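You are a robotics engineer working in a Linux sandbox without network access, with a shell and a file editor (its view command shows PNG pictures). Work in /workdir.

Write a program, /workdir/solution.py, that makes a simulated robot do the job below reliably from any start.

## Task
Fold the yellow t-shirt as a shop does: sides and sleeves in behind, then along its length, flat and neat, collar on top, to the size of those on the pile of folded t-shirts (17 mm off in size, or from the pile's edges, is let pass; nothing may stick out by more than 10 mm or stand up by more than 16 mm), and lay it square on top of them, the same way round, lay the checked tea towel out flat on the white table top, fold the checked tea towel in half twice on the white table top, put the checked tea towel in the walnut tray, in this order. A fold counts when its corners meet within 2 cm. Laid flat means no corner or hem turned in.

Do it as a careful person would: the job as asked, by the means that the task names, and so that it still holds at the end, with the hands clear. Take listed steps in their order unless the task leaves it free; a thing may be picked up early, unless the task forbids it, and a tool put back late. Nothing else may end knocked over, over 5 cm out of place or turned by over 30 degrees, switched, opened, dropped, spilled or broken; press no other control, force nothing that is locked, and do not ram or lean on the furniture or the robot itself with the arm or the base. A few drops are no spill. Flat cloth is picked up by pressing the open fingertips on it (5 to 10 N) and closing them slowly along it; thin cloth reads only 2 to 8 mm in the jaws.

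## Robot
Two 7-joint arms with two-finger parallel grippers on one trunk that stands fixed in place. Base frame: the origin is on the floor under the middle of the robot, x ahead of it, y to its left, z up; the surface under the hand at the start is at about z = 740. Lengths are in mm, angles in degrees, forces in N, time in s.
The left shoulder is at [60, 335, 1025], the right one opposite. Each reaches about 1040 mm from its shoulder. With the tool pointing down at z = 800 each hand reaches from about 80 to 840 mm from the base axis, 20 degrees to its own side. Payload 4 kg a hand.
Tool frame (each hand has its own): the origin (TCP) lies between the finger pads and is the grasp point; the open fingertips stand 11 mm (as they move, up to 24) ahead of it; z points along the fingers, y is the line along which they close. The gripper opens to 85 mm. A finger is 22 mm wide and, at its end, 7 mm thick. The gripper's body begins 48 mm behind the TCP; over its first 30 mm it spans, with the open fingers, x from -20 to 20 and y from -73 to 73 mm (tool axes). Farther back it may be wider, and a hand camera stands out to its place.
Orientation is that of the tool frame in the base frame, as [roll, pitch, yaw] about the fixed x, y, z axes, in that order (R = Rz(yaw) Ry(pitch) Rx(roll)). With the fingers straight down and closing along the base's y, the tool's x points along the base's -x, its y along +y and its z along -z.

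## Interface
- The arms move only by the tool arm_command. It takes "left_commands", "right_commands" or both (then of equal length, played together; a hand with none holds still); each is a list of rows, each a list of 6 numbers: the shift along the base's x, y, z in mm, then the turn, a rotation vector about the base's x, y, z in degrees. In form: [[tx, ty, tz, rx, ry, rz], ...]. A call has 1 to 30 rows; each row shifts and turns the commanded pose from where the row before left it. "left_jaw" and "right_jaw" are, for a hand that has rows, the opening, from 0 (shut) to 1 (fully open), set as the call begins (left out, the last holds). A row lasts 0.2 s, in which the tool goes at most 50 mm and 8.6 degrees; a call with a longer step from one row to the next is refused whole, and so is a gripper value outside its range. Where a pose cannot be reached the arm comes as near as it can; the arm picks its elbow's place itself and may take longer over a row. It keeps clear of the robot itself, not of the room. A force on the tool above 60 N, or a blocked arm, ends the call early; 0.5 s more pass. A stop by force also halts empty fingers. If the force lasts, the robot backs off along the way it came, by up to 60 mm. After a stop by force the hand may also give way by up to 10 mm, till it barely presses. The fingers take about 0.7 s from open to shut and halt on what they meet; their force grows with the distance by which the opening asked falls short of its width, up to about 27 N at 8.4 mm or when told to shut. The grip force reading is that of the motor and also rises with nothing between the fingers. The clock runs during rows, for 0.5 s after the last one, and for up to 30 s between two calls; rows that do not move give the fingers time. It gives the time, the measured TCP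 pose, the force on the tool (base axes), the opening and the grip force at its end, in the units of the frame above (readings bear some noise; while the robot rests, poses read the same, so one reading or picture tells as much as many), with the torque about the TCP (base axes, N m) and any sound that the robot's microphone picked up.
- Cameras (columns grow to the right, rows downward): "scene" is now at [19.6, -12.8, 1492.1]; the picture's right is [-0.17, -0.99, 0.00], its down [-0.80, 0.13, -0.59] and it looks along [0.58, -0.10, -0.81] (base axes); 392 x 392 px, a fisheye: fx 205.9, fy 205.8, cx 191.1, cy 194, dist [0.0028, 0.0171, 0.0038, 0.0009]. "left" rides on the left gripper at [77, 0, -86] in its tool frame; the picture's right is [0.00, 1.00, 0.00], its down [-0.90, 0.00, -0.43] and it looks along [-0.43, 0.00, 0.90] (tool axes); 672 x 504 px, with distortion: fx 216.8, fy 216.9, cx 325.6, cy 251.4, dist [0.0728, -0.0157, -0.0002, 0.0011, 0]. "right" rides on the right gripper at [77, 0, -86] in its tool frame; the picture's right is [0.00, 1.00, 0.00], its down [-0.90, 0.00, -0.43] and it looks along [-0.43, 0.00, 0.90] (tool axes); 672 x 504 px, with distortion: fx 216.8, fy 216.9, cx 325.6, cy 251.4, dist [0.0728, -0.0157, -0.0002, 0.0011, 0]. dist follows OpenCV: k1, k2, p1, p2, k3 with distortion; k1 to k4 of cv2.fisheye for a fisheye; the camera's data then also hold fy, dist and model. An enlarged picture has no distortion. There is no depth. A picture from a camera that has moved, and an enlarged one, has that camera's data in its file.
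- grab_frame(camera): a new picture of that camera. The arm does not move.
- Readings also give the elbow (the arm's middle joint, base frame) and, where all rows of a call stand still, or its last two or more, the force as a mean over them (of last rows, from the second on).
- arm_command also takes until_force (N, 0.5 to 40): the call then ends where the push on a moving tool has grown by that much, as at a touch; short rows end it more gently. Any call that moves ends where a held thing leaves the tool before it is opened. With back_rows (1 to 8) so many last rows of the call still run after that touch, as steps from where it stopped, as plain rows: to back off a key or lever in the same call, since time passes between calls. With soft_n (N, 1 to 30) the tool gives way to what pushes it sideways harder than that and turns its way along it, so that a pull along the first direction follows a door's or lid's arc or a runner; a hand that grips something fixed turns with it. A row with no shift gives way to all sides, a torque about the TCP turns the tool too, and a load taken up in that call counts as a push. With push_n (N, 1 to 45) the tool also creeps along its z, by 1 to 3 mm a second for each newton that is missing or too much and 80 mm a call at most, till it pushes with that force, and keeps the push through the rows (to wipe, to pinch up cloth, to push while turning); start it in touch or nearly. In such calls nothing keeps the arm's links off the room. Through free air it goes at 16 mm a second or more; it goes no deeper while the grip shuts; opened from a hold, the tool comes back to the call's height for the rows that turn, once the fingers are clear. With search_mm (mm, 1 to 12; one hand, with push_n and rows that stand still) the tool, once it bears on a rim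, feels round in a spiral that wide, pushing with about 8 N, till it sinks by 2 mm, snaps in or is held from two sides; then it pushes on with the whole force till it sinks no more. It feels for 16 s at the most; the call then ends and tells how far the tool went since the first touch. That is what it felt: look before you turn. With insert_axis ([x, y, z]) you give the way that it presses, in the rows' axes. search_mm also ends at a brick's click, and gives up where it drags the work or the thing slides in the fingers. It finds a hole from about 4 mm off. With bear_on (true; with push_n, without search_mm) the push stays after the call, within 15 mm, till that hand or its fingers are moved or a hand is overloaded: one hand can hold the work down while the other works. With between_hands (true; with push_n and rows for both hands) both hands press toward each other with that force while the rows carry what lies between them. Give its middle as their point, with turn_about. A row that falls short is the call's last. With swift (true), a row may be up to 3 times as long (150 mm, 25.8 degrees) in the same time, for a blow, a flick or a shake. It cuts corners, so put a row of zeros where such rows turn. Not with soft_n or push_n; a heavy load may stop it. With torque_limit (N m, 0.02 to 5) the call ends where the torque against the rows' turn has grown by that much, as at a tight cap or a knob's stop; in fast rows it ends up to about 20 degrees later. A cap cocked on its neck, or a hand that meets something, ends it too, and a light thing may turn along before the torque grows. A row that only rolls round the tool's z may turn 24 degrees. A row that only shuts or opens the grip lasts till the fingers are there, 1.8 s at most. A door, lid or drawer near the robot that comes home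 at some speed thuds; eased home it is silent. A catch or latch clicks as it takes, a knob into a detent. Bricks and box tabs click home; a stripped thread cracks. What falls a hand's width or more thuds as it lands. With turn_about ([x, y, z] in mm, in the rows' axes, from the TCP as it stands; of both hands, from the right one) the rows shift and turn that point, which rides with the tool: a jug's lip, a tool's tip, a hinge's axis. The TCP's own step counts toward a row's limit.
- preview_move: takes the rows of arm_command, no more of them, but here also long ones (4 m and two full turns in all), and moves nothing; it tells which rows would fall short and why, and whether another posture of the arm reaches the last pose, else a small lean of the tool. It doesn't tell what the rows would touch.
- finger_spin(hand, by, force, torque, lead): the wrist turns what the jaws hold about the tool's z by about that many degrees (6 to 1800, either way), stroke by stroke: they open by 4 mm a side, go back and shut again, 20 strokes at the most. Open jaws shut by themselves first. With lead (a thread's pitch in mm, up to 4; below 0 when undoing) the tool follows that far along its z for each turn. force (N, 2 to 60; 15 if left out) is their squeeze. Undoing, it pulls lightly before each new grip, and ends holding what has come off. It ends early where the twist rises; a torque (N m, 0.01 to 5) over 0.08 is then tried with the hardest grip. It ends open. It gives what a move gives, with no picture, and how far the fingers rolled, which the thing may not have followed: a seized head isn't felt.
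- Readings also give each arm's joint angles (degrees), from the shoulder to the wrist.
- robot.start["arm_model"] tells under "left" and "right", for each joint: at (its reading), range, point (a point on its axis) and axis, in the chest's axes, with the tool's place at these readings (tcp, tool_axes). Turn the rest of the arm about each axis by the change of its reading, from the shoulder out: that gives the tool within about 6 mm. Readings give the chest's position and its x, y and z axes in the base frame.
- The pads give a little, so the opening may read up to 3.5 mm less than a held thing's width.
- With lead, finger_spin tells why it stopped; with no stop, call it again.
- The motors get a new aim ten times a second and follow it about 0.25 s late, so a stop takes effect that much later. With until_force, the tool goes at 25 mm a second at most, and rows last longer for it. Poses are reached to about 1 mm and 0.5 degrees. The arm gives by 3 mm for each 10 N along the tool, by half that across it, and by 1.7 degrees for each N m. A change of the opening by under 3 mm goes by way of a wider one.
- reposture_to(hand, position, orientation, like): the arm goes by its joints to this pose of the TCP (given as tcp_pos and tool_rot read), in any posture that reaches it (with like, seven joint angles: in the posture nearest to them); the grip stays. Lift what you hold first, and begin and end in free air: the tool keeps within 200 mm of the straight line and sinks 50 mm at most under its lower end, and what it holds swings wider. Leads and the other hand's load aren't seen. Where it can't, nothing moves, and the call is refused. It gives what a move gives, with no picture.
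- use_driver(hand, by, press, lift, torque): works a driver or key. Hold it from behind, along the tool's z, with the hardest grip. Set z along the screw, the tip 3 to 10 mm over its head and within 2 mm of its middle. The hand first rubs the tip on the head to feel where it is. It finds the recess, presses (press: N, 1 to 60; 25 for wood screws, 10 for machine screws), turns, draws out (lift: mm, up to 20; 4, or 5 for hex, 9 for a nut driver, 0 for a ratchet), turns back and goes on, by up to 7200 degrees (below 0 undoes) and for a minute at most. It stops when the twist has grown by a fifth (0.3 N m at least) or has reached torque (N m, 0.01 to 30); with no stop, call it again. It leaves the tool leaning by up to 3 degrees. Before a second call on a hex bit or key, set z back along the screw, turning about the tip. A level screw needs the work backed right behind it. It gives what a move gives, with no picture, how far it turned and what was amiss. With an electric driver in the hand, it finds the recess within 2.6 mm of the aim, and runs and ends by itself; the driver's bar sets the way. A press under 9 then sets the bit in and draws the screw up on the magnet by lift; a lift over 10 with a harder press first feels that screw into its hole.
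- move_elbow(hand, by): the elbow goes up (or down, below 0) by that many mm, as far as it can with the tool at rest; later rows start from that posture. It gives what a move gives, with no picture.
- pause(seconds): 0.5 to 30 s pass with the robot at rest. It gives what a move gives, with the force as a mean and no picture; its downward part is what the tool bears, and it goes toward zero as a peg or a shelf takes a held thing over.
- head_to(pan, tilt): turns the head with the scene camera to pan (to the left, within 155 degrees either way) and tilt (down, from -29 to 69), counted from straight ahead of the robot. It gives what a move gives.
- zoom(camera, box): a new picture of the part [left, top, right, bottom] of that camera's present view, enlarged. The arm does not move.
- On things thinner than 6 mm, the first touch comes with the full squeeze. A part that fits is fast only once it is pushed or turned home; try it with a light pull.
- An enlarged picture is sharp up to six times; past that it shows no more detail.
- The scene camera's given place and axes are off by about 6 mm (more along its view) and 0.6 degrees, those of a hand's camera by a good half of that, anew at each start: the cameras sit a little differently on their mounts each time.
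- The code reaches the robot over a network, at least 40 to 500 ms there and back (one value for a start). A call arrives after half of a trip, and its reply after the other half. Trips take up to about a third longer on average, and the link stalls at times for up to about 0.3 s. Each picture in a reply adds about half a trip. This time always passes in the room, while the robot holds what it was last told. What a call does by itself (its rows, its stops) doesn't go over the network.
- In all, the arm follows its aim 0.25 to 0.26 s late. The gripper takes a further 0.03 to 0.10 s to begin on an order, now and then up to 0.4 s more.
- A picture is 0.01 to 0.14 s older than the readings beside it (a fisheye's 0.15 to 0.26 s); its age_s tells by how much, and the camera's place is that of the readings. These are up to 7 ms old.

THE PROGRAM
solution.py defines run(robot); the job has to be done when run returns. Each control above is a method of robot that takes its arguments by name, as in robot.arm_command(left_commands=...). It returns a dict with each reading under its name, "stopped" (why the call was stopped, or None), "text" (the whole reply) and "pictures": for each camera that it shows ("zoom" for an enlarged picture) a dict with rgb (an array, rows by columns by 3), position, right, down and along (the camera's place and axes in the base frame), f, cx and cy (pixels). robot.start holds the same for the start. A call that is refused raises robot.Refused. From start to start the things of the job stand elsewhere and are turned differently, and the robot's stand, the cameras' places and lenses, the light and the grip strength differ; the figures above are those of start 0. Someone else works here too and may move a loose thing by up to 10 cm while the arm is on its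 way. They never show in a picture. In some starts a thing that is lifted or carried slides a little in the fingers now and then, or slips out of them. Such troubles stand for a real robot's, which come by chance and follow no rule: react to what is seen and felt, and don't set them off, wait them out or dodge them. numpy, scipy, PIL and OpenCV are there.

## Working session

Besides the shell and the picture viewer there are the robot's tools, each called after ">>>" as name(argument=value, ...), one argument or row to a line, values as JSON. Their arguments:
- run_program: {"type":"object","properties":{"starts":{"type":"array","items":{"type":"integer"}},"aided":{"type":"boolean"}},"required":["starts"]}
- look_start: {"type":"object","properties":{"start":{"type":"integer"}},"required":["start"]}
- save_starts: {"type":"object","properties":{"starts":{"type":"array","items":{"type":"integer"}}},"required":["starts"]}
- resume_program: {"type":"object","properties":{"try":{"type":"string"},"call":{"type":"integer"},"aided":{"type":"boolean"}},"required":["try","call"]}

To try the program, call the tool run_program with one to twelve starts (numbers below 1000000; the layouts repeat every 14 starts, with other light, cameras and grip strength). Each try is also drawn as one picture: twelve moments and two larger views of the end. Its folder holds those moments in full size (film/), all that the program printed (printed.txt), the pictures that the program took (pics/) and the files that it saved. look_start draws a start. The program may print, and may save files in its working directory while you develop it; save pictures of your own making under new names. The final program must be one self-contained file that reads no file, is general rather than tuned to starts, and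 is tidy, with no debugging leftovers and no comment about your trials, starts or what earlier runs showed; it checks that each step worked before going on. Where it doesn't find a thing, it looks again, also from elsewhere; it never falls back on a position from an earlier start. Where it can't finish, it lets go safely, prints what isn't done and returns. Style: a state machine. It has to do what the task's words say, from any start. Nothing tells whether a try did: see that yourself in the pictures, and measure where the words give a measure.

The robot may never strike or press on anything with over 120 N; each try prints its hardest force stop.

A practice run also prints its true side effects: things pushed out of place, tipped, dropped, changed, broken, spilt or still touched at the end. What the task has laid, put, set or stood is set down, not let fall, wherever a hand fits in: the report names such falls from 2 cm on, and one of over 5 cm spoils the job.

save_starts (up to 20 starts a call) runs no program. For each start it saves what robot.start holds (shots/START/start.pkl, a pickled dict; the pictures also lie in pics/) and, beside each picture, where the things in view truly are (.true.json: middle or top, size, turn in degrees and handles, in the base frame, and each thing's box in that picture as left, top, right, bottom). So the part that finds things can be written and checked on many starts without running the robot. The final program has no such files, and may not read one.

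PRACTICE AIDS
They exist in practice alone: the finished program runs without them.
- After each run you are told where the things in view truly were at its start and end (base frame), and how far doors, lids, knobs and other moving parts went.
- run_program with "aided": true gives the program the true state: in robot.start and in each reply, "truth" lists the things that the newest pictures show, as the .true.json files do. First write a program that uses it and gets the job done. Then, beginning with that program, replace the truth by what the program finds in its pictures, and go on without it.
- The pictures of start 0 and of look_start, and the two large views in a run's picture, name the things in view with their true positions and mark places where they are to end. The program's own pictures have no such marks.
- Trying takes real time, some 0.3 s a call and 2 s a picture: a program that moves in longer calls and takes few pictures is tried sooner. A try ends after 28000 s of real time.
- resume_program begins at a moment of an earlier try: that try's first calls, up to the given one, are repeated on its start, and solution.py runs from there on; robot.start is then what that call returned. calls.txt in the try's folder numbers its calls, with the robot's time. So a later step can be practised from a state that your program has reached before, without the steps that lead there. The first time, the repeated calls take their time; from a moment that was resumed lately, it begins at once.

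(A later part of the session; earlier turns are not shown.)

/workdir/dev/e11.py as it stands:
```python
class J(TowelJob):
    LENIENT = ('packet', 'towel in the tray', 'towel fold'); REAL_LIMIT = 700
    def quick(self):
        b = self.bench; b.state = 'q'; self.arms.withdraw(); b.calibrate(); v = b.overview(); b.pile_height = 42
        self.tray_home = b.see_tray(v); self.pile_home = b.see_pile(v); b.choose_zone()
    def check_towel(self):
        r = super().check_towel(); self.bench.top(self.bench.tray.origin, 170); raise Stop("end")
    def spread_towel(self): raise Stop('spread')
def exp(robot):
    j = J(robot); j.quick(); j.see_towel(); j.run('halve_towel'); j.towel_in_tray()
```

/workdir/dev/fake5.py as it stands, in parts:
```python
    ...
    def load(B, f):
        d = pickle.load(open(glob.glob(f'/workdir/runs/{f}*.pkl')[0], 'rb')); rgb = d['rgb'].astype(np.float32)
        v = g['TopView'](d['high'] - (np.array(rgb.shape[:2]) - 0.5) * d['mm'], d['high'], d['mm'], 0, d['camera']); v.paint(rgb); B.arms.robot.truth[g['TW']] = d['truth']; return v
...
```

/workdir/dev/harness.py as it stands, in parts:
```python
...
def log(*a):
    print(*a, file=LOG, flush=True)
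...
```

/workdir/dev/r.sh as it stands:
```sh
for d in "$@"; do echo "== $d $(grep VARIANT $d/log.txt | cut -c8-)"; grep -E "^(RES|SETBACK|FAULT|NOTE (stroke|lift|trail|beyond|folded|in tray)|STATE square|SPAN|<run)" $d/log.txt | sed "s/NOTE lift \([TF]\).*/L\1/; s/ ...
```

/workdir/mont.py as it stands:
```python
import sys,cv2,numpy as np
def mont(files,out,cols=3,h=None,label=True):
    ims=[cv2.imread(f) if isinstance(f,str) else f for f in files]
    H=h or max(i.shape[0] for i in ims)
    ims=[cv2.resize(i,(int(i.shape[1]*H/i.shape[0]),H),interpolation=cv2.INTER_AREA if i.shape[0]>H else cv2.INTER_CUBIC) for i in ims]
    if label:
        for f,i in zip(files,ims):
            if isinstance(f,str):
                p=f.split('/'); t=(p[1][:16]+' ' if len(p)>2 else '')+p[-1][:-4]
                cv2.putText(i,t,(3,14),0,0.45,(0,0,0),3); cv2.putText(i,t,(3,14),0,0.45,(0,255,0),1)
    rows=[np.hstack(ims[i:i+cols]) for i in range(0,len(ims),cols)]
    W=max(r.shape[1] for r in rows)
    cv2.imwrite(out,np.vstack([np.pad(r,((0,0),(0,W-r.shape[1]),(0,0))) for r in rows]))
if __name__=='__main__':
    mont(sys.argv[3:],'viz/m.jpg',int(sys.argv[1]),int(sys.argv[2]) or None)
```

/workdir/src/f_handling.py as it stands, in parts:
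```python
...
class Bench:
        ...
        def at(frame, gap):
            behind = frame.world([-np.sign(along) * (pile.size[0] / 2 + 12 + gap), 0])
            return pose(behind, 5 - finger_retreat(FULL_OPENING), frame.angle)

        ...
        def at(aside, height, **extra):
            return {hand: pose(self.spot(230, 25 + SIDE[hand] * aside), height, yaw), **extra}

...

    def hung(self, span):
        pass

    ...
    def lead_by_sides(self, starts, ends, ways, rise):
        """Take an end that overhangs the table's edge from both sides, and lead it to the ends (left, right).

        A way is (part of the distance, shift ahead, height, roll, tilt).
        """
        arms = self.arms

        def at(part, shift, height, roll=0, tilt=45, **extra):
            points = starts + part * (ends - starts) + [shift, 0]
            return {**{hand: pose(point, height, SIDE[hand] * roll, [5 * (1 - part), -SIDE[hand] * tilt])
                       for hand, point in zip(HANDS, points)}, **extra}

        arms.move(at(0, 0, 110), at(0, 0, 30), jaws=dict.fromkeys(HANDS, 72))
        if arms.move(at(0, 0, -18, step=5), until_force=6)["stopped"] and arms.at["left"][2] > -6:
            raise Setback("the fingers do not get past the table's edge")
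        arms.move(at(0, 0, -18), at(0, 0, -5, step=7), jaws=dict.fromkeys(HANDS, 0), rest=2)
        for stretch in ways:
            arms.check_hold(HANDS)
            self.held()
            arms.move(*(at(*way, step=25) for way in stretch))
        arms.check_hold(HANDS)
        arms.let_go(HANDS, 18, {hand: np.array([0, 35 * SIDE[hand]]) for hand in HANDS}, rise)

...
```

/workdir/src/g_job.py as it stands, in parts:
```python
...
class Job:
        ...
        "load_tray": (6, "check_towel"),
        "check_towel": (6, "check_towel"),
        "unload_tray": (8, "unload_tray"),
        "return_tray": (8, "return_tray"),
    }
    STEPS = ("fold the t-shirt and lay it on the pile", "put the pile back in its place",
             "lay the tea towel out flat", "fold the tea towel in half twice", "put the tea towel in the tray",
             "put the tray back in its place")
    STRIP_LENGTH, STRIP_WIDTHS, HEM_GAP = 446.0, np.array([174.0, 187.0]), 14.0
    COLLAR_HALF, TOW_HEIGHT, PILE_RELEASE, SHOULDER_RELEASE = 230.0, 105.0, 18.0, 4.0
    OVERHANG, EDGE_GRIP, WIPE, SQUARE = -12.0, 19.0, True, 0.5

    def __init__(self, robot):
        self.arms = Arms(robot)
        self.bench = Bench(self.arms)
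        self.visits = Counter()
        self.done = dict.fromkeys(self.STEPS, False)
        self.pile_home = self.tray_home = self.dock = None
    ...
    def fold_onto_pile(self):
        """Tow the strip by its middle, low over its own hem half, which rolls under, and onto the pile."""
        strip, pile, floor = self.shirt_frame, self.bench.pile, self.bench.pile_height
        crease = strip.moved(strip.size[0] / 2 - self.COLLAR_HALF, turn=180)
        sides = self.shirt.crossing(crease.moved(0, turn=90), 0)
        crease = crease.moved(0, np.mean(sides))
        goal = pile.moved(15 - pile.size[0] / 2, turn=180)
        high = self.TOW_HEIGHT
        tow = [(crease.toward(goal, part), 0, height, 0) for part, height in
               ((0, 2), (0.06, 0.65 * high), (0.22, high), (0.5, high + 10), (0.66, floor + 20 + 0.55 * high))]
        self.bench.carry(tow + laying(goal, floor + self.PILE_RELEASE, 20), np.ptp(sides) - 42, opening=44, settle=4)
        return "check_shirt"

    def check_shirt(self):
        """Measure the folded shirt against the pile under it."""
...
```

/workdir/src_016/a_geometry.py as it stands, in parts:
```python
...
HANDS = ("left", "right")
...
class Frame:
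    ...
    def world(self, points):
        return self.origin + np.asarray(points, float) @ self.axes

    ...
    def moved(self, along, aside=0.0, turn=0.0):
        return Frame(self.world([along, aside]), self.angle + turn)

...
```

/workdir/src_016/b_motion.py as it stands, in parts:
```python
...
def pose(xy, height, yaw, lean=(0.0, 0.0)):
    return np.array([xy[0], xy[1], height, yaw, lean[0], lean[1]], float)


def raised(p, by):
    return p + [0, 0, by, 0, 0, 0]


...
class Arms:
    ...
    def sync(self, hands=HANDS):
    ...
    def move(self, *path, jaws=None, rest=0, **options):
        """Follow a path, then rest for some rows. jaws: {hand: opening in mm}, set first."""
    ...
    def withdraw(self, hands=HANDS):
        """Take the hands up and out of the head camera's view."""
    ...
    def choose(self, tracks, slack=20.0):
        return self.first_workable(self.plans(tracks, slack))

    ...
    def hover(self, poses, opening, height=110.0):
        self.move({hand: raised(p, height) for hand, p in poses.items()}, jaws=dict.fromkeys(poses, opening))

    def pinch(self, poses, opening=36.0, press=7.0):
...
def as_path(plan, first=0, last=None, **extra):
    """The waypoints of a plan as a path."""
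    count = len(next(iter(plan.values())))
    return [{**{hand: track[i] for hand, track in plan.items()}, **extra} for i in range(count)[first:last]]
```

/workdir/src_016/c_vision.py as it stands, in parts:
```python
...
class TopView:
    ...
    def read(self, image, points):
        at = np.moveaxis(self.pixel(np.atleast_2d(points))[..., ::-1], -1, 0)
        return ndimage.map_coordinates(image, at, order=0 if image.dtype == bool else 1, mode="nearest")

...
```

```bash
cd /workdir; bash dev/r.sh runs/018_*; grep -A1 "^PIC" runs/018_start67/log.txt | grep "  T " | cut -c29-135; python3 mont.py 6 300 runs/018_start67/v*.jpg
```

```text
== runs/018_start67 

  q p1 c19 0.99 top 7 [-431,-23,1] [-437,-22,-1] x [364,389] z [6,5,6,5] 
  edge_to p3 c34 0.52 top 12 [8,6,11] [6,-1,8] x [354,362] z [12,9,1,1] folded? [5,-5] [14,0] beyond [-30,-35] 
  edge_to p4 c41 0.51 top 13 [3,5,17] [6,-1,10] x [327,330] z [4,11,1,-13] folded? [9,-5] [19,1] FAULT towel fold beyond [2,4] 
  edge_to p6 c51 0.27 top 16 rel [[10,3,1],[-10,2,3],[-10,0,1],[10,-5,9]] MAX 21 mean [618,241] folded? [0,3] [5,8] beyond [-162,-144] 
  edge_to p7 c58 0.26 top 11 rel [[10,4,1],[-9,1,3],[-9,-1,1],[8,-3,9]] MAX 20 mean [456,251] folded? [-1,3] [6,10] beyond [1,0] 
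  edge_to p8 c74 0.26 top 11 rel [[10,4,1],[-9,1,3],[-9,-1,1],[8,-3,9]] MAX 20 mean [456,251] folded? [-1,5] [7,10] beyond [3,0] in tray? -5 [16,15] 
  check_t p11 c88 0.27 top 22 rel [[5,7,7],[2,-8,7],[-6,-3,7],[0,5,15]] MAX 15 mean [653,253] <run_path>.Stop: end 

[[389, 39, 746], [364, 334, 745], [801, 356, 746], [820, 62, 745]], 'lies_open': 0.99, 'top_z': 747, 'corne
[[360, 289, 777], [651, 302, 776], [645, 265, 776], [354, 281, 779]], 'lies_open': 0.07, 'top_z': 993, 'cor
[[362, 246, 752], [658, 246, 749], [652, 247, 741], [354, 240, 741]], 'lies_open': 0.52, 'top_z': 752, 'cor
[[330, 246, 744], [627, 240, 751], [621, 241, 741], [327, 241, 727]], 'lies_open': 0.51, 'top_z': 753, 'cor
[[323, 235, 756], [601, 243, 751], [602, 242, 741], [324, 230, 749]], 'lies_open': 0.46, 'top_z': 768, 'cor
[[628, 244, 741], [609, 243, 743], [609, 241, 741], [628, 236, 749]], 'lies_open': 0.27, 'top_z': 756, 'cor
[[466, 255, 741], [447, 252, 743], [447, 250, 741], [464, 248, 749]], 'lies_open': 0.26, 'top_z': 751, 'cor
[[466, 255, 741], [447, 252, 743], [447, 250, 741], [464, 248, 749]], 'lies_open': 0.26, 'top_z': 751, 'cor
[[447, 252, 741], [437, 246, 742], [438, 244, 741], [437, 251, 752]], 'lies_open': 0.22, 'top_z': 774, 'cor
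[[734, 262, 807], [733, 245, 808], [722, 251, 816], [741, 259, 808]], 'lies_open': 0.08, 'top_z': 939, 'cor
[[658, 260, 747], [655, 245, 747], [647, 250, 747], [653, 258, 755]], 'lies_open': 0.27, 'top_z': 762, 'cor
[[658, 260, 747], [655, 245, 747], [647, 250, 747], [653, 258, 755]], 'lies_open': 0.27, 'top_z': 762, 'cor
```

View /workdir/viz/m.jpg

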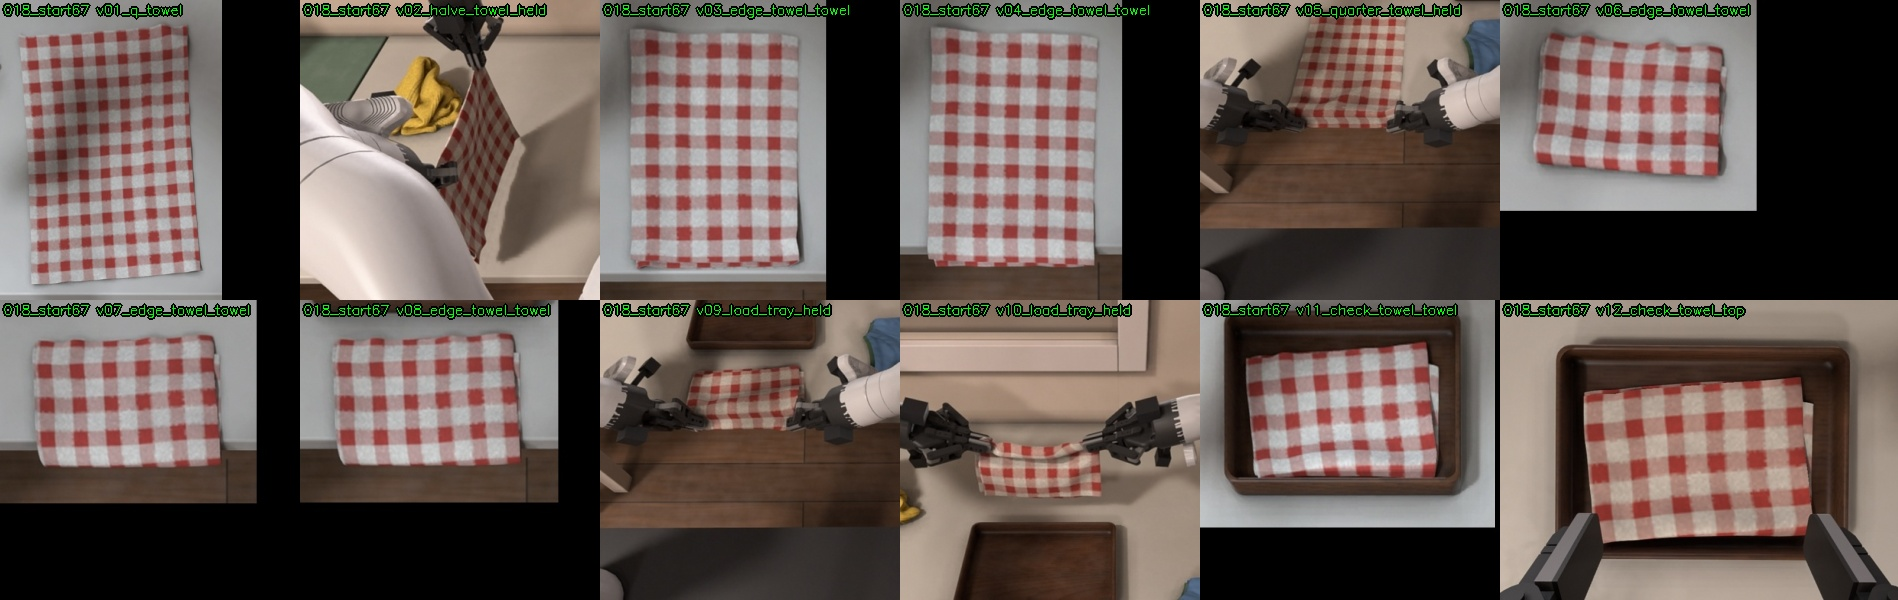

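```bash
cd /workdir && python3 - <<'EOF'
p='src/f_handling.py'; s=open(p).read()
s=s.replace('''        arms.move(at(0, 0, 110), at(0, 0, 30), jaws=dict.fromkeys(HANDS, 72))
        if arms.move(at(0, 0, -18, step=5), until_force=6)["stopped"] and arms.at["left"][2] > -6:''','''        arms.move(at(0, 0, 110), at(0, 0, 20), jaws=dict.fromkeys(HANDS, 72), rest=1)
        arms.sync()
        if arms.move(at(0, 0, -15, step=5), until_force=6)["stopped"] and arms.at["left"][2] > -6:''')
s=s.replace('''        arms.move(at(0, 0, -18), at(0, 0, -5, step=7), jaws=dict.fromkeys(HANDS, 0), rest=2)
''','''        arms.move(at(0, 0, -15), at(0, 0, -15), at(0, 0, -4), jaws=dict.fromkeys(HANDS, 38))
        arms.move(jaws=dict.fromkeys(HANDS, 0), rest=1)
''')
open(p,'w').write(s)
p='src/b_motion.py'; s=open(p).read()
s=s.replace('''        self.move({hand: raised(p, height) for hand, p in poses.items()}, jaws=dict.fromkeys(poses, opening))
''','''        self.move({hand: raised(p, height) for hand, p in poses.items()}, jaws=dict.fromkeys(poses, opening), rest=1)
        self.sync(poses)
''')
open(p,'w').write(s)
EOF
cat src/e_shirt_vision.py; cat dev/e7.py; ls runs/010_start42/*.jpg; for d in runs/010_*; do echo $d $(grep VARIANT $d/log.txt) $(grep "NOTE packet" $d/log.txt | head -1| sed 's/, /,/g') $(grep -B1 "NOTE packet" $d/log.txt | grep -o "'top_z': [0-9]*" | head -1); done
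```

```text
# ---------------------------------------------------------------- reading the shirt
# Pattern points are (from the hem toward the collar, to the left of the middle).

SHIRT_LENGTH, HEM_HALF, SLEEVE_TIP = 435.0, 151.0, np.array([342.0, 243.0])
PATTERN = {
    "hem": [(0, HEM_HALF), (0, 0)],
    "waist": [(110, 153), (0, HEM_HALF)],
    "chest": [(235, 156), (110, 153)],
    "shoulder": [(428, 62), (395, 130)],
    "collar": [(421, 0), (424, 28), (SHIRT_LENGTH, 50), (428, 62)],
}


def pattern_edge(part):
    """Rows of [point, outward direction] along a part of the flat shirt's outline, both halves."""
    rows = []
    for start, end in itertools.pairwise(np.array(PATTERN[part], float)):
        for point in np.linspace(start, end, 2 * round(norm(end - start) / 9) + 1)[1::2]:
            rows.append([*point, *-left_of(unit(end - start))])
    return np.vstack([rows, np.array(rows) * [1, -1, 1, -1]])


class Shirt(Cloth):
    """Parts of its outline are recognised by laying the pattern on it."""

    TURN_WEIGHT = 14.0

    def __init__(self, view, mask, floor=0.0, thickness=5.0):
        super().__init__(view, mask, floor + thickness / 3, floor + thickness)
        self.tree = cKDTree(np.c_[self.border, self.TURN_WEIGHT * outward(self.border)])
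        self.print_shows = view.area(mask & (view.warmth > 0.75) & ~view.grown(~mask, 6)) > 150

    def nearest(self, frame, edge):
        apart, index = self.tree.query(np.c_[frame.world(edge[:, :2]), self.TURN_WEIGHT * edge[:, 2:] @ frame.axes])
        return apart, self.border[index]

    def match(self, frame, *parts):
        """From 0 to 1, how well the worst half of these parts is met."""
        misses = (self.nearest(frame, pattern_edge(part))[0].reshape(2, -1) for part in parts)
        return min(np.exp(-(miss / 12) ** 2).mean(axis=1).min() for miss in misses)

    def refine(self, frame, edge):
        for reach in np.geomspace(40, 8, 14):
            apart, seen = self.nearest(frame, edge)
            weight = 1 / (1 + (apart / reach) ** 2) ** 2
            middle, seen_middle = (np.average(points, axis=0, weights=weight) for points in (edge[:, :2], seen))
            spread = ((edge[:, :2] - middle).T * weight) @ (seen - seen_middle)
            angle = heading([np.trace(spread), spread[0, 1] - spread[1, 0]])
            frame = Frame(seen_middle - Frame((0, 0), angle).world(middle), angle)
        return frame

    def fit(self, *parts):
        """The pattern's frame in which these parts lie best on the outline."""
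        edge = np.vstack([pattern_edge(part) for part in parts])
        frames = []
        for angle in range(0, 360, 20):
            along = Frame(self.centre, angle).local(self.border)[:, 0]
            back = along.min() if "hem" in parts else along.max() - SHIRT_LENGTH
            frames += [self.refine(Frame(Frame(self.centre, angle).world([back, aside]), angle), edge)
                       for aside in (-50, 0, 50)]
        return max(frames, key=lambda frame: np.exp(-(self.nearest(frame, edge)[0] / 10) ** 2).mean())

    def side(self, frame, sign):
        """The line that the left (1) or right (-1) side follows in a frame, and how far it strays from it."""
        local = frame.local(self.border)
        low, high = local.min(axis=0), local.max(axis=0)
        local = local[(local[:, 0] > low[0] + 30) & (local[:, 0] < high[0] - 55)]
        local = local[sign * (local[:, 1] - (low[1] + high[1]) / 2) > 0]
        if len(local) < 20:
            raise Setback("the shirt has lost its shape")
        line = np.polyfit(*local.T, 1)
        return line, abs(local[:, 1] - np.polyval(line, local[:, 0])).max()

    def folded_box(self, frame):
        """The rectangle round the folded shirt, turned from the frame's heading to run with its sides."""
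        slope = np.mean([self.side(frame, sign)[0][0] for sign in (1, -1)])
        return bounding_box(self.border, frame.angle + np.degrees(np.arctan(slope)))


class J(DevJob):
    def check_shirt(self):
        r = super().check_shirt(); B = self.bench; A = self.arms; P = B.pile
        log('PILEH', B.pile_height); A.robot.show('folded blue t-shirt')
        B.top(P.origin, 230)
        if self.pat:
            for a in (55, -55):
                (h, t), = A.choose([[pose(P.world([-88, a]), B.pile_height + 45, P.angle)]], 0).items() if 0 else A.first_workable(A.plans([[pose(P.world([-88, a]), B.pile_height + 45, P.angle)]], 0, [('right',)])).items()
                A.move({h: t[0]}, {h: raised(t[0], -33), 'step': 10}, jaws={h: 30}, rest=2); A.move({h: t[0]})
        return r
    def towel_grips(self, towel, ends, is_hem):
        if not (is_hem and self.edgein): return super().towel_grips(towel, ends, is_hem)
        d = unit(ends[1] - ends[0]); n = left_of(d)
        return [(ends[0] + 19 * d + 13 * n, heading(n)), (ends[1] - 19 * d + 13 * n, heading(n))]
    def lies_flat(self, towel):
        ok = super().lies_flat(towel); self.near += towel.area > 0.94 * TOWEL_SIZE.prod()
        return ok or (self.near >= 3 and towel.area > 0.94 * TOWEL_SIZE.prod())
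    def towel_in_tray(self):
        r = super().towel_in_tray(); B = self.bench; B.dump(B.close_view(B.tray.corners(), 40), 'towel'); B.top(B.tray.origin, 170); return r
    def shake_out_shirt(self): raise Stop('shirt failed')
def exp(robot):
    s = start_number(); j = J(robot); j.near = 0; k = s % 14
    j.TOW_HEIGHT = (105, 140, 175)[k % 3]; j.PILE_RELEASE = (18, 30)[k % 2]; j.STRIP_WIDTHS = np.array([(174, 160)[k // 2 % 2], 187.]); j.SHOULDER_RELEASE = (4, 16)[k // 3 % 2]; j.pat = k % 4 < 2
    j.edgein = k % 3 == 0; j.CORNER_RELEASE = (24, 40)[k % 2]; j.FOLD_OPENING = (26, 36)[k // 2 % 2]; j.FOLD_TILT = (28, 10)[k // 3 % 2]
    log('VARIANT', {a: v for a, v in vars(j).items() if a.isupper() or a in ('pat', 'edgein')})
    j.run()
runs/010_start42/v01_spread_shirt_shirt.jpg
runs/010_start42/v02_spread_shirt_shirt.jpg
runs/010_start42/v03_spread_shirt_shirt.jpg
runs/010_start42/v04_spread_shirt_shirt.jpg
runs/010_start42/v05_fold_first_side_held.jpg
runs/010_start42/v06_fold_second_side_shirt.jpg
runs/010_start42/v07_fold_second_side_held.jpg
runs/010_start42/v08_fetch_pile_shirt.jpg
runs/010_start42/v09_fold_onto_pile_held.jpg
runs/010_start42/v10_check_shirt_shirt.jpg
runs/010_start42/v11_check_shirt_top.jpg
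runs/010_start42/v12_return_pile_shirt.jpg
runs/010_start42/v13_return_pile_shirt.jpg
runs/010_start42/v14_spread_towel_towel.jpg
runs/010_start42/v15_spread_towel_towel.jpg
runs/010_start42/v16_spread_towel_towel.jpg
runs/010_start42/v17_spread_towel_towel.jpg
runs/010_start42/v18_spread_towel_towel.jpg
runs/010_start42/v19_spread_towel_towel.jpg
runs/010_start42/v20_spread_towel_towel.jpg
runs/010_start42/v21_spread_towel_towel.jpg
runs/010_start42/v22_spread_towel_towel.jpg
runs/010_start42/v23_spread_towel_towel.jpg
runs/010_start42/v24_spread_towel_towel.jpg
runs/010_start42/v25_spread_towel_towel.jpg
runs/010_start42/v26_spread_towel_towel.jpg
runs/010_start42/v27_spread_towel_towel.jpg
runs/010_start42/v28_spread_towel_towel.jpg
runs/010_start42/v29_spread_towel_towel.jpg
runs/010_start42/v30_spread_towel_towel.jpg
runs/010_start42 VARIANT {'TOW_HEIGHT': 105, 'PILE_RELEASE': 18, 'STRIP_WIDTHS': array([174., 187.]), 'SHOULDER_RELEASE': 4, 'pat': True, 'edgein': True, 'CORNER_RELEASE': 24, 'FOLD_OPENING': 26, 'FOLD_TILT': 28} NOTE packet [14,-3] [[0,-3],[6,13]] 2 2 'top_z': 811
runs/010_start43 VARIANT {'TOW_HEIGHT': 140, 'PILE_RELEASE': 30, 'STRIP_WIDTHS': array([174., 187.]), 'SHOULDER_RELEASE': 4, 'pat': True, 'edgein': False, 'CORNER_RELEASE': 40, 'FOLD_OPENING': 26, 'FOLD_TILT': 28} NOTE packet [9,5] [[-12,27],[2,11]] 5 2 'top_z': 813
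runs/010_start44 VARIANT {'TOW_HEIGHT': 175, 'PILE_RELEASE': 18, 'STRIP_WIDTHS': array([160., 187.]), 'SHOULDER_RELEASE': 4, 'pat': False, 'edgein': False, 'CORNER_RELEASE': 24, 'FOLD_OPENING': 36, 'FOLD_TILT': 28} NOTE packet [12,-2] [[-12,42],[-6,15]] 6 3 'top_z': 817
runs/010_start45 VARIANT {'TOW_HEIGHT': 105, 'PILE_RELEASE': 30, 'STRIP_WIDTHS': array([160., 187.]), 'SHOULDER_RELEASE': 16, 'pat': False, 'edgein': True, 'CORNER_RELEASE': 40, 'FOLD_OPENING': 36, 'FOLD_TILT': 10} NOTE packet [9,5] [[-14,15],[0,9]] 4 5 'top_z': 817
runs/010_start46 VARIANT {'TOW_HEIGHT': 140, 'PILE_RELEASE': 18, 'STRIP_WIDTHS': array([174., 187.]), 'SHOULDER_RELEASE': 16, 'pat': True, 'edgein': False, 'CORNER_RELEASE': 24, 'FOLD_OPENING': 26, 'FOLD_TILT': 10} NOTE packet [14,1] [[-9,31],[2,13]] 5 2 'top_z': 811
runs/010_start47 VARIANT {'TOW_HEIGHT': 175, 'PILE_RELEASE': 30, 'STRIP_WIDTHS': array([174., 187.]), 'SHOULDER_RELEASE': 16, 'pat': True, 'edgein': False, 'CORNER_RELEASE': 40, 'FOLD_OPENING': 26, 'FOLD_TILT': 10} NOTE packet [10,3] [[-12,47],[15,11]] 10 2 'top_z': 824
runs/010_start48 VARIANT {'TOW_HEIGHT': 105, 'PILE_RELEASE': 18, 'STRIP_WIDTHS': array([160., 187.]), 'SHOULDER_RELEASE': 4, 'pat': False, 'edgein': True, 'CORNER_RELEASE': 24, 'FOLD_OPENING': 36, 'FOLD_TILT': 28} NOTE packet [16,1] [[-14,17],[2,9]] 6 5 'top_z': 812
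runs/010_start49 VARIANT {'TOW_HEIGHT': 140, 'PILE_RELEASE': 30, 'STRIP_WIDTHS': array([160., 187.]), 'SHOULDER_RELEASE': 4, 'pat': False, 'edgein': False, 'CORNER_RELEASE': 40, 'FOLD_OPENING': 36, 'FOLD_TILT': 28} NOTE packet [0,9] [[-10,27],[-5,7]] 4 3 'top_z': 819
runs/010_start50 VARIANT {'TOW_HEIGHT': 175, 'PILE_RELEASE': 18, 'STRIP_WIDTHS': array([174., 187.]), 'SHOULDER_RELEASE': 4, 'pat': True, 'edgein': False, 'CORNER_RELEASE': 24, 'FOLD_OPENING': 26, 'FOLD_TILT': 28}
runs/010_start51 VARIANT {'TOW_HEIGHT': 105, 'PILE_RELEASE': 30, 'STRIP_WIDTHS': array([174., 187.]), 'SHOULDER_RELEASE': 16, 'pat': True, 'edgein': True, 'CORNER_RELEASE': 40, 'FOLD_OPENING': 26, 'FOLD_TILT': 10} NOTE packet [8,5] [[-7,13],[3,12]] 4 3 'top_z': 815
runs/010_start52 VARIANT {'TOW_HEIGHT': 140, 'PILE_RELEASE': 18, 'STRIP_WIDTHS': array([160., 187.]), 'SHOULDER_RELEASE': 16, 'pat': False, 'edgein': False, 'CORNER_RELEASE': 24, 'FOLD_OPENING': 36, 'FOLD_TILT': 10} NOTE packet [3,-1] [[-19,20],[0,15]] 5 5 'top_z': 821
runs/010_start53 VARIANT {'TOW_HEIGHT': 175, 'PILE_RELEASE': 30, 'STRIP_WIDTHS': array([160., 187.]), 'SHOULDER_RELEASE': 16, 'pat': False, 'edgein': False, 'CORNER_RELEASE': 40, 'FOLD_OPENING': 36, 'FOLD_TILT': 10} NOTE packet [10,1] [[-19,27],[11,22]] 5 4 'top_z': 821
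```

```bash
cd /workdir && f() { d=runs/010_start$1; echo $(ls $d/*spread_shirt_shirt.jpg | tail -1) $d/*fold_second_side_shirt.jpg $(ls $d/*fetch_pile_shirt.jpg | tail -1) $d/*fold_onto_pile_held.jpg $d/*check_shirt_top.jpg; }; python3 mont.py 5 370 $(f 42) $(f 51) $(f 48); grep -B1 -A3 "NOTE packet" runs/010_start42/log.txt | cut -c1-330; python3 - <<'EOF'
import pickle
d=pickle.load(open('/workdir/runs/010_start42/v10_check_shirt_shirt.pkl','rb'))
for k in ('yellow t-shirt','folded blue t-shirt','folded green t-shirt'): print(d['all'].get(k))
EOF
```

```text
   T yellow {'own_corners': [[436, -19, 791], [510, -30, 790], [456, -61, 797], [515, -74, 790]], 'neck': [472, 6, 783], 'lies_open': 0.31, 'top_z': 811, 'corners': [[375, -15, 796], [391, -208, 791], [582, -203, 802], [569, 7, 798]], 'centre': [486, -109, 792]}
NOTE packet [14, -3] [[0, -3], [6, 13]] 2 2
PILEH 42.86865721612833
   T folded {'centre': [479, -103, 771], 'yaw': 2}
163 arm_command real 2.8 (1729) sim 326.0 rows 10 {'right_jaw': 1.0} 
{'name': 'yellow t-shirt', 'centre': [486.0, -109.0, 792.0], 'corners': [[375.0, -15.0, 796.0], [391.0, -208.0, 791.0], [582.0, -203.0, 802.0], [569.0, 7.0, 798.0]], 'top_z': 811.0, 'own_corners': [[436.0, -19.0, 791.0], [510.0, -30.0, 790.0], [456.0, -61.0, 797.0], [515.0, -74.0, 790.0]], 'lies_open': 0.31, 'neck': [472.0, 6.0, 783.0]}
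{'name': 'folded blue t-shirt', 'centre': [479.0, -103.0, 771.0], 'size': [189.0, 229.0, 21.0], 'yaw': 2.0, 'tilt': 0, 'foot_top_z': [761.0, 782.0]}
{'name': 'folded green t-shirt', 'centre': [484.0, -98.0, 750.0], 'size': [189.0, 229.0, 21.0], 'yaw': 1.0, 'tilt': 0, 'foot_top_z': [738.0, 762.0]}
```

View /workdir/viz/m.jpg

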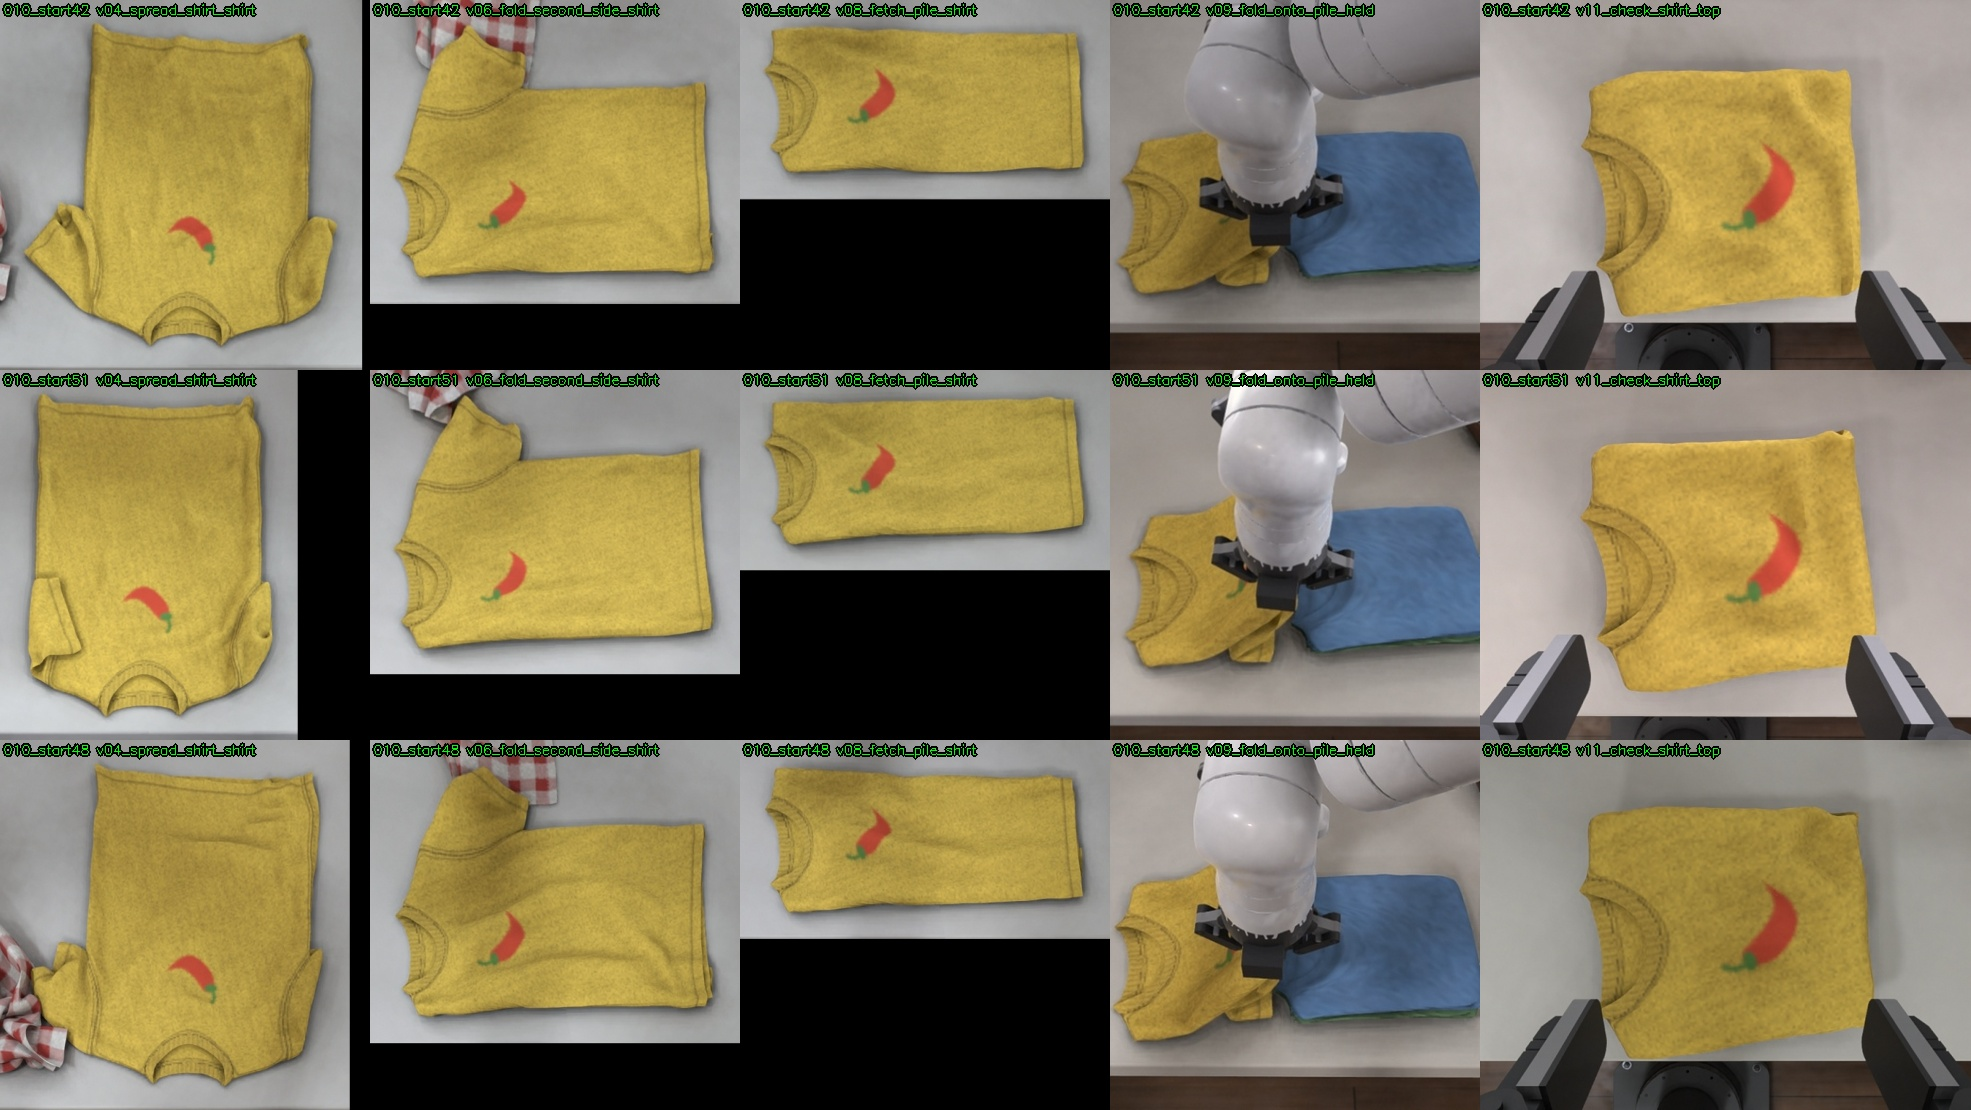

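```bash
cd /workdir && cat > dev/p.py <<'EOF'
import sys, glob, pickle, numpy as np, re
for d in sys.argv[1:]:
    L = open(d + '/log.txt').read()
    v = re.search(r'VARIANT (.{0,40})', L); out = [d[5:], v.group(1) if v and '{' not in v.group(1) else '']
    fs = sorted(glob.glob(d + '/v*_check_shirt_shirt.pkl')) + sorted(glob.glob(d + '/v*_return_pile_shirt.pkl'))[-1:]
    for m in re.findall(r'NOTE strip \[.*?\] \S+ (.*)', L)[-1:]: out.append('strip ' + m.replace(', ', ','))
    for f in fs:
        A = pickle.load(open(f, 'rb'))['all']
        if not A: continue
        s = A['yellow t-shirt']; p = A['folded blue t-shirt']
        a = np.radians(p['yaw']); R = np.array([[np.cos(a), np.sin(a)], [-np.sin(a), np.cos(a)]])
        if 'return' in f: out.append('end top %d' % (s['top_z'] - 782)); continue
        loc = lambda q: (np.array(q)[..., :2] - p['centre'][:2]) @ R.T
        c = loc(s['corners']); c = c[np.argsort(c[:, 1])]; lo = c[:2][np.argsort(c[:2, 0])]; hi = c[2:][np.argsort(c[2:, 0])]
        r = lambda x: np.round(x).astype(int).tolist()
        out.append(f"\n   crease x{r(lo[:,0])} y{r(lo[:,1])} sh x{r(hi[:,0])} y{r(hi[:,1])} neck {r(loc(s['neck']))} hem y{r(loc(s['own_corners'])[:2,1])} top {s['top_z']-782:.0f}".replace(', ', ','))
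    out += ['vis ' + m.replace(', ', ',') for m in re.findall(r'NOTE packet (.*)', L)]
    print(*out)
EOF
python3 dev/p.py runs/010_start{42,43,45,46,47,48,51}
```

```text
010_start42  strip [438,197] [181,193] 3 2 
   crease x[-92,99] y[-102,-104] sh x[-101,94] y[92,107] neck [-3,109] hem y[85,72] top 29 end top 28 vis [14,-3] [[0,-3],[6,13]] 2 2
010_start43  strip [434,193] [175,182] 4 5 
   crease x[-84,92] y[-112,-114] sh x[-113,102] y[76,101] neck [-3,105] hem y[76,70] top 31 end top 26 vis [9,5] [[-12,27],[2,11]] 5 2
010_start45  strip [435,201] [162,188] 5 7 
   crease x[-82,93] y[-111,-115] sh x[-109,93] y[83,106] neck [-5,106] hem y[73,53] top 35 end top 33 vis [9,5] [[-14,15],[0,9]] 4 5
010_start46  strip [439,191] [177,185] 4 2 
   crease x[-84,97] y[-110,-106] sh x[-116,111] y[87,93] neck [-13,109] hem y[79,63] top 29 end top 27 vis [14,1] [[-9,31],[2,13]] 5 2
010_start47  strip [436,196] [171,194] 3 4 
   crease x[-91,91] y[-104,-112] sh x[-123,122] y[77,81] neck [12,107] hem y[77,51] top 42 end top 33 vis [10,3] [[-12,47],[15,11]] 10 2
010_start48  strip [434,194] [161,188] 4 4 
   crease x[-84,91] y[-107,-103] sh x[-109,95] y[91,113] neck [-12,112] hem y[76,63] top 30 end top 28 vis [16,1] [[-14,17],[2,9]] 6 5
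010_start51  strip [440,194] [178,186] 4 2 
   crease x[-81,98] y[-116,-106] sh x[-101,103] y[92,98] neck [-3,107] hem y[71,64] top 33 end top 27 vis [8,5] [[-7,13],[3,12]] 4 3
```

```bash
cd /workdir && python3 - <<'EOF'
p='src/f_handling.py'; s=open(p).read()
s=s.replace('''    def hung(self, span):''','''    def pat(self, points, yaw, height):
        """Press a folded cloth down to a height at some points."""
        plan = self.arms.choose([[pose(point, height + above, yaw) for point in points for above in (33, 0, 0, 33)]], 0)
        self.arms.hover(as_path(plan)[0], 30, 60)
        self.arms.move(*as_path(plan, step=20))

    def hung(self, span):''')
open(p,'w').write(s)
p='src/g_job.py'; s=open(p).read()
s=s.replace("np.array([174.0, 187.0])","np.array([178.0, 183.0])").replace("= 230.0, 105.0, 18.0, 4.0","= 233.0, 85.0, 14.0, 4.0").replace("pile.moved(15 - pile.size[0] / 2","pile.moved(12 - pile.size[0] / 2")
s=s.replace('''opening=44, settle=4)
        return "check_shirt"''','''opening=44, settle=4)
        self.arms.withdraw()
        self.bench.pat(pile.world([[-88, 60], [-88, -60]]), pile.angle, floor + 12)
        return "check_shirt"''')
open(p,'w').write(s)
EOF
./build.sh dev/common.py dev/e11.py; cat dev/fake.py; cat dev/fake4.py; grep -E "NOTE (strip|pile)|SETBACK" runs/010_start50/log.txt | head -6; grep -A12 "STATE fold_onto_pile" runs/010_start50/log.txt | head -20 | cut -c1-260
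```

```text
2039 solution.py
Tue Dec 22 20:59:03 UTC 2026
import pickle, json, numpy as np, sys, os
from scipy.spatial.transform import Rotation as R
class Fake:
    class Refused(Exception): pass
    def __init__(s, n):
        s.start = pickle.load(open(f'/workdir/shots/{n%14}/start.pkl','rb')); s.r = dict(s.start); s.t = 0
        s.start['truth'] = sum([json.load(open(f'/workdir/shots/{n%14}/pics/000_{c}.true.json'))['things'] for c in ('scene','left','right')], [])
    def _o(s): return dict(s.r, pictures={}, time_s=s.t)
    def arm_command(s, **k):
        for h in ('left','right'):
            rows = k.get(h+'_commands', []); assert len(rows) <= 30
            for r in rows:
                m = 3 if k.get('swift') else 1
                assert np.linalg.norm(r[:3]) <= 50*m and np.linalg.norm(r[3:]) <= 8.6*m, r
                s.r[h+'_tcp_pos'] = list(np.add(s.r[h+'_tcp_pos'], r[:3]))
                s.r[h+'_tool_rot'] = list((R.from_rotvec(r[3:],degrees=True)*R.from_euler('xyz',s.r[h+'_tool_rot'],degrees=True)).as_euler('xyz',degrees=True))
            if h+'_jaw' in k: s.r[h+'_gripper_width'] = max(3, 85*k[h+'_jaw']); s.r[h+'_finger_force'] = 27*(k[h+'_jaw']==0)
        s.t += 0.7 + 0.2*max(len(k.get(h+'_commands', [])) for h in ('left','right'))
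        return s._o()
    def reposture_to(s, hand, position, orientation, like):
        s.r[hand+'_tcp_pos'] = position; s.r[hand+'_tool_rot'] = orientation; s.r[hand+'_joint angles'] = like; return s._o()
    def head_to(s, **k): return s._o()
    def pause(s, **k): return s._o()
    def preview_move(s, **k): return dict(text='ok', stopped=None, pictures={})
    def grab_frame(s, camera): return dict(text='ok', stopped=None, pictures={camera: s.start['pictures'][camera]})
    def zoom(s, camera, box): return dict(text='ok', stopped=None, pictures={'zoom': s.start['pictures'][camera]})
if __name__ == '__main__':
    for n in map(int, sys.argv[1:]):
        d = f'/tmp/fake_start{n}'; os.system(f'rm -rf {d}; mkdir {d}'); os.chdir(d)
        g = {'__name__': 'sol'}; exec(compile(open('/workdir/solution.py').read(), '/workdir/solution.py', 'exec'), g); f = Fake(n); g['run'](f); print(n, 'sim', f.t)
# scripted dry run of the state machine: checks planning per layout
import sys, os, cv2, time, numpy as np
sys.path.insert(0, '/workdir/dev'); from fake import Fake
YC = {0:-40,1:-40,2:110,3:-90,4:-190,5:-40,6:-90,7:10,8:-90,9:-40,10:-190,11:110,12:-90,13:110}
PILE = {0:(603,-457,28),1:(478,-412,4),2:(585,-280,14),3:(492,-458,4),4:(535,-590,15),5:(581,-371,-2),6:(523,-525,-13),7:(511,-268,-2),8:(495,-508,2),9:(579,-348,13),10:(557,-553,22),11:(475,-215,2),12:(488,-487,3),13:(573,-301,3)}
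TRAY = {0:(645,-80,111),1:(787,-297,177),2:(691,42,20),3:(767,-448,2),4:(726,-250,28),5:(579,-39,111),6:(736,-183,23),7:(787,-357,76),8:(760,-307,77),9:(683,-14,107),10:(556,-193,8),11:(738,-218,90),12:(754,-424,80),13:(649,109,145)}
def synth(g, pts):
    v = g['TopView'](pts.min(0) - 40, pts.max(0) + 40, 1.0, 0, np.array([20, 0, 750.])); m = v.filled(pts)
    rgb = np.ones(v.shape + (3,), np.float32); rgb[m] *= 1.2
    c = np.linalg.norm(v.points - pts.mean(0), axis=-1) < 15; rgb[c] = (1.2, .2, .2); v.paint(rgb); return v, m
def go(n, verbose):
    d = f'/tmp/fake_start{n}'; os.system(f'rm -rf {d}; mkdir {d}'); os.chdir(d)
    g = {'__name__': 'sol'}; exec(compile(open('/workdir/solution.py').read(), '/workdir/solution.py', 'exec'), g)
    Box, Fr = g['Box'], g['Frame']; D = g['DevBench']; D.held = D.hung = D.top = D.calibrate = D.dump = D.close_view = lambda *a: None; L = n % 14; p = PILE[L]
    W = dict(pile=Box(p[:2], p[2] + 90, (223, 182)), tray=Box(TRAY[L][:2], TRAY[L][2], (270, 194)), heap=np.array([500., YC[L] + 360]), sheap=np.array([790., YC[L] + 370]), n={})
    out = []
    def overview(B):
        B.arms.withdraw(); B.table = Box((699, YC[L]), 0, (690, 1190)); B.cloth_borders = {}
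        if 'towelpts' in W: B.cloth_borders['towel'] = g['resample'](W['towelpts'], 12)
        else: B.cloth_borders['towel'] = W['heap'] + 105 * g['ray'](np.arange(0, 360, 15))
        if B.state in ('survey', 'park_tray'): B.cloth_borders['shirt'] = W['sheap'] + 110 * g['ray'](np.arange(0, 360, 15))
        return 1
    D.overview = overview; g['find_pile'] = lambda *a: W['pile']; g['find_tray'] = lambda *a: W['tray']; g['Arms'].feel_height = lambda *a: 40
    half = np.array([(-5,151),(262,157),(250,198),(342,243),(395,130),(428,62),(438,50),(421,0)], float); T = np.vstack([half, half[-2::-1] * [1, -1]])
    def look(B, name):
        B.arms.withdraw(); y0 = B.zone.origin[1]; s = B.state; i = W['n'][s] = W['n'].get(s, -1) + 1; J = W['job']
        if s == 'spread_shirt': pts = [np.array([[600, y0 + 100], [700, y0 - 110], [800, y0 + 100.]]), Fr((950, y0), 180).world(np.clip(T, [120, -300], 500)), Fr((812, y0), 180).world(T)][min(i, 2)]
        elif s == 'fold_second_side': W['F'] = J.shirt_frame; pts = W['F'].world(np.clip(T, [-9, -300], [500, 90]))
        elif s == 'fetch_pile': pts = W['F'].world(np.clip(T, [-9, -90], [500, 90]))
        elif name == 'shirt': pts = (W['pile'].corners() - [20, 0]) * 750 / 698 + [20, 0]
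        elif s == 'spread_towel': pts = [W['heap'] + 100 * g['ray'](np.arange(0, 360, 72)), np.array([[580, y0 + 280], [520, y0], [580, y0 - 190], [640, y0.item()]]), Box((590, y0) if n % 2 else (660, y0), 90 * (n % 2), (436, 294)).corners()][min(i, 2)]
        elif s == 'quarter_towel': pts = Box(J.fold_edge.world([-100, 0]), J.fold_edge.angle, (218, 294)).corners()
        else: pts = W['towelpts'] = Box(J.fold_edge.world([-65, 0]), J.fold_edge.angle, (147, 218)).corners()
        return synth(g, pts)
    D.look = look
    def intray(J): W['towelpts'] = W['tray'].corners(-30); return True
    g['Job'].towel_in_tray = intray
    init = g['Job'].__init__
    def ini(J, r): init(J, r); W['job'] = J
    g['Job'].__init__ = ini
    B0 = D.__mro__[1]; pp, sh, tg = B0.push_pile, B0.shift_heap, B0.tray_grips
    def push(B, goal): pp(B, goal); W['pile'] = Box(goal.origin, goal.angle, B.pile.size); out.append('pile->%s' % g['rnd'](np.r_[goal.origin, goal.angle]))
    def shift(B, a, b): sh(B, a, b); W['heap'] = b + [12, 0]; out.append('heap->%s' % g['rnd'](b))
    def grips(B, route): W['route'] = route; return tg(B, route)
    st = B0.slide_tray
    def slide(B, goals): st(B, goals); r = W['route']; W['tray'] = Box(r[-1, :2], r[-1, 2], B.tray.size); out.append('tray->%s/%d' % (g['rnd'](r[-1]), len(r)))
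    D.push_pile, D.shift_heap, D.tray_grips, D.slide_tray = push, shift, grips, slide
    fw = g['Arms'].first_workable
    def first(s, plans):
        plan = fw(s, plans); out.append('%s:%.0f' % (W['job'].bench.state[:9], min(c for c, _ in plans)))
        if verbose: print(out[-1], {h[0]: [g['rnd'](t[0]), g['rnd'](s.within_reach(h, t[-1]))] for h, t in plan.items()})
        return plan
    g['Arms'].first_workable = first
    f = Fake(n); t = time.process_time(); g['run'](f); print(n, 'y0', W['job'].bench.zone.origin[1], 'sim %.0f cpu %.0f' % (f.t, time.process_time() - t), ' '.join(out)); os.system('grep -A12 Traceback log.txt | tail -8; grep FAULT log.txt')
if __name__ == '__main__':
    for n in map(int, sys.argv[1:]): go(n, len(sys.argv) == 2)
NOTE strip [475, 236] 88 [439, 196] [175, 187] 5 3
NOTE pile [-1, 2] 3
SETBACK fold_onto_pile no way to reach that
NOTE strip [475, 236] 88 [439, 196] [175, 187] 5 3
NOTE pile [-1, 2] 3
SETBACK fold_onto_pile no way to reach that
STATE fold_onto_pile call 150 sim 243.1 real 1205
SETBACK fold_onto_pile no way to reach that
151 arm_command real 2.0 (1208) sim 245.9 rows 3  
      l [378.8, 520.0, 1119.5] F[0.4, -0.2, -0.8] w30.3 g0 q[-58, 10, -33, 84, 6, 88, 25]
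      r [380.3, -520.2, 1116.3] F[0.0, -0.1, -0.4] w85.3 g0 q[-22, 8, 10, 85, -1, 88, 32]
152 arm_command real 1.2 (1209) sim 247.3 rows 3  
      r [381.1, -519.4, 1021.4] F[0.0, -0.1, 0.1] w85.3 g0 q[-23, 11, 10, 99, -2, 70, 33]
153 arm_command real 1.1 (1210) sim 248.4 rows 3  
      l [378.5, 518.6, 1023.3] F[0.4, -0.8, -0.4] w30.3 g0 q[-57, 13, -32, 98, 7, 71, 24]
STATE fetch_pile call 153 sim 248.4 real 1210
154 zoom real 1.1 (1211)
155 zoom real 0.9 (1212)
156 zoom real 0.9 (1213)
--
STATE fold_onto_pile call 159 sim 248.4 real 1216
SETBACK fold_onto_pile no way to reach that
160 arm_command real 1.7 (1218) sim 251.1 rows 3  
      l [377.6, 519.7, 1122.6] F[0.3, 0.6, -1.1] w30.3 g0 q[-57, 10, -31, 83, 4, 88, 26]
      r [379.6, -519.9, 1120.4] F[0.4, 0.6, -1.0] w85.3 g0 q[-22, 8, 10, 84, -1, 88, 32]
161 arm_command real 1.7 (1220) sim 252.3 rows 3  
```

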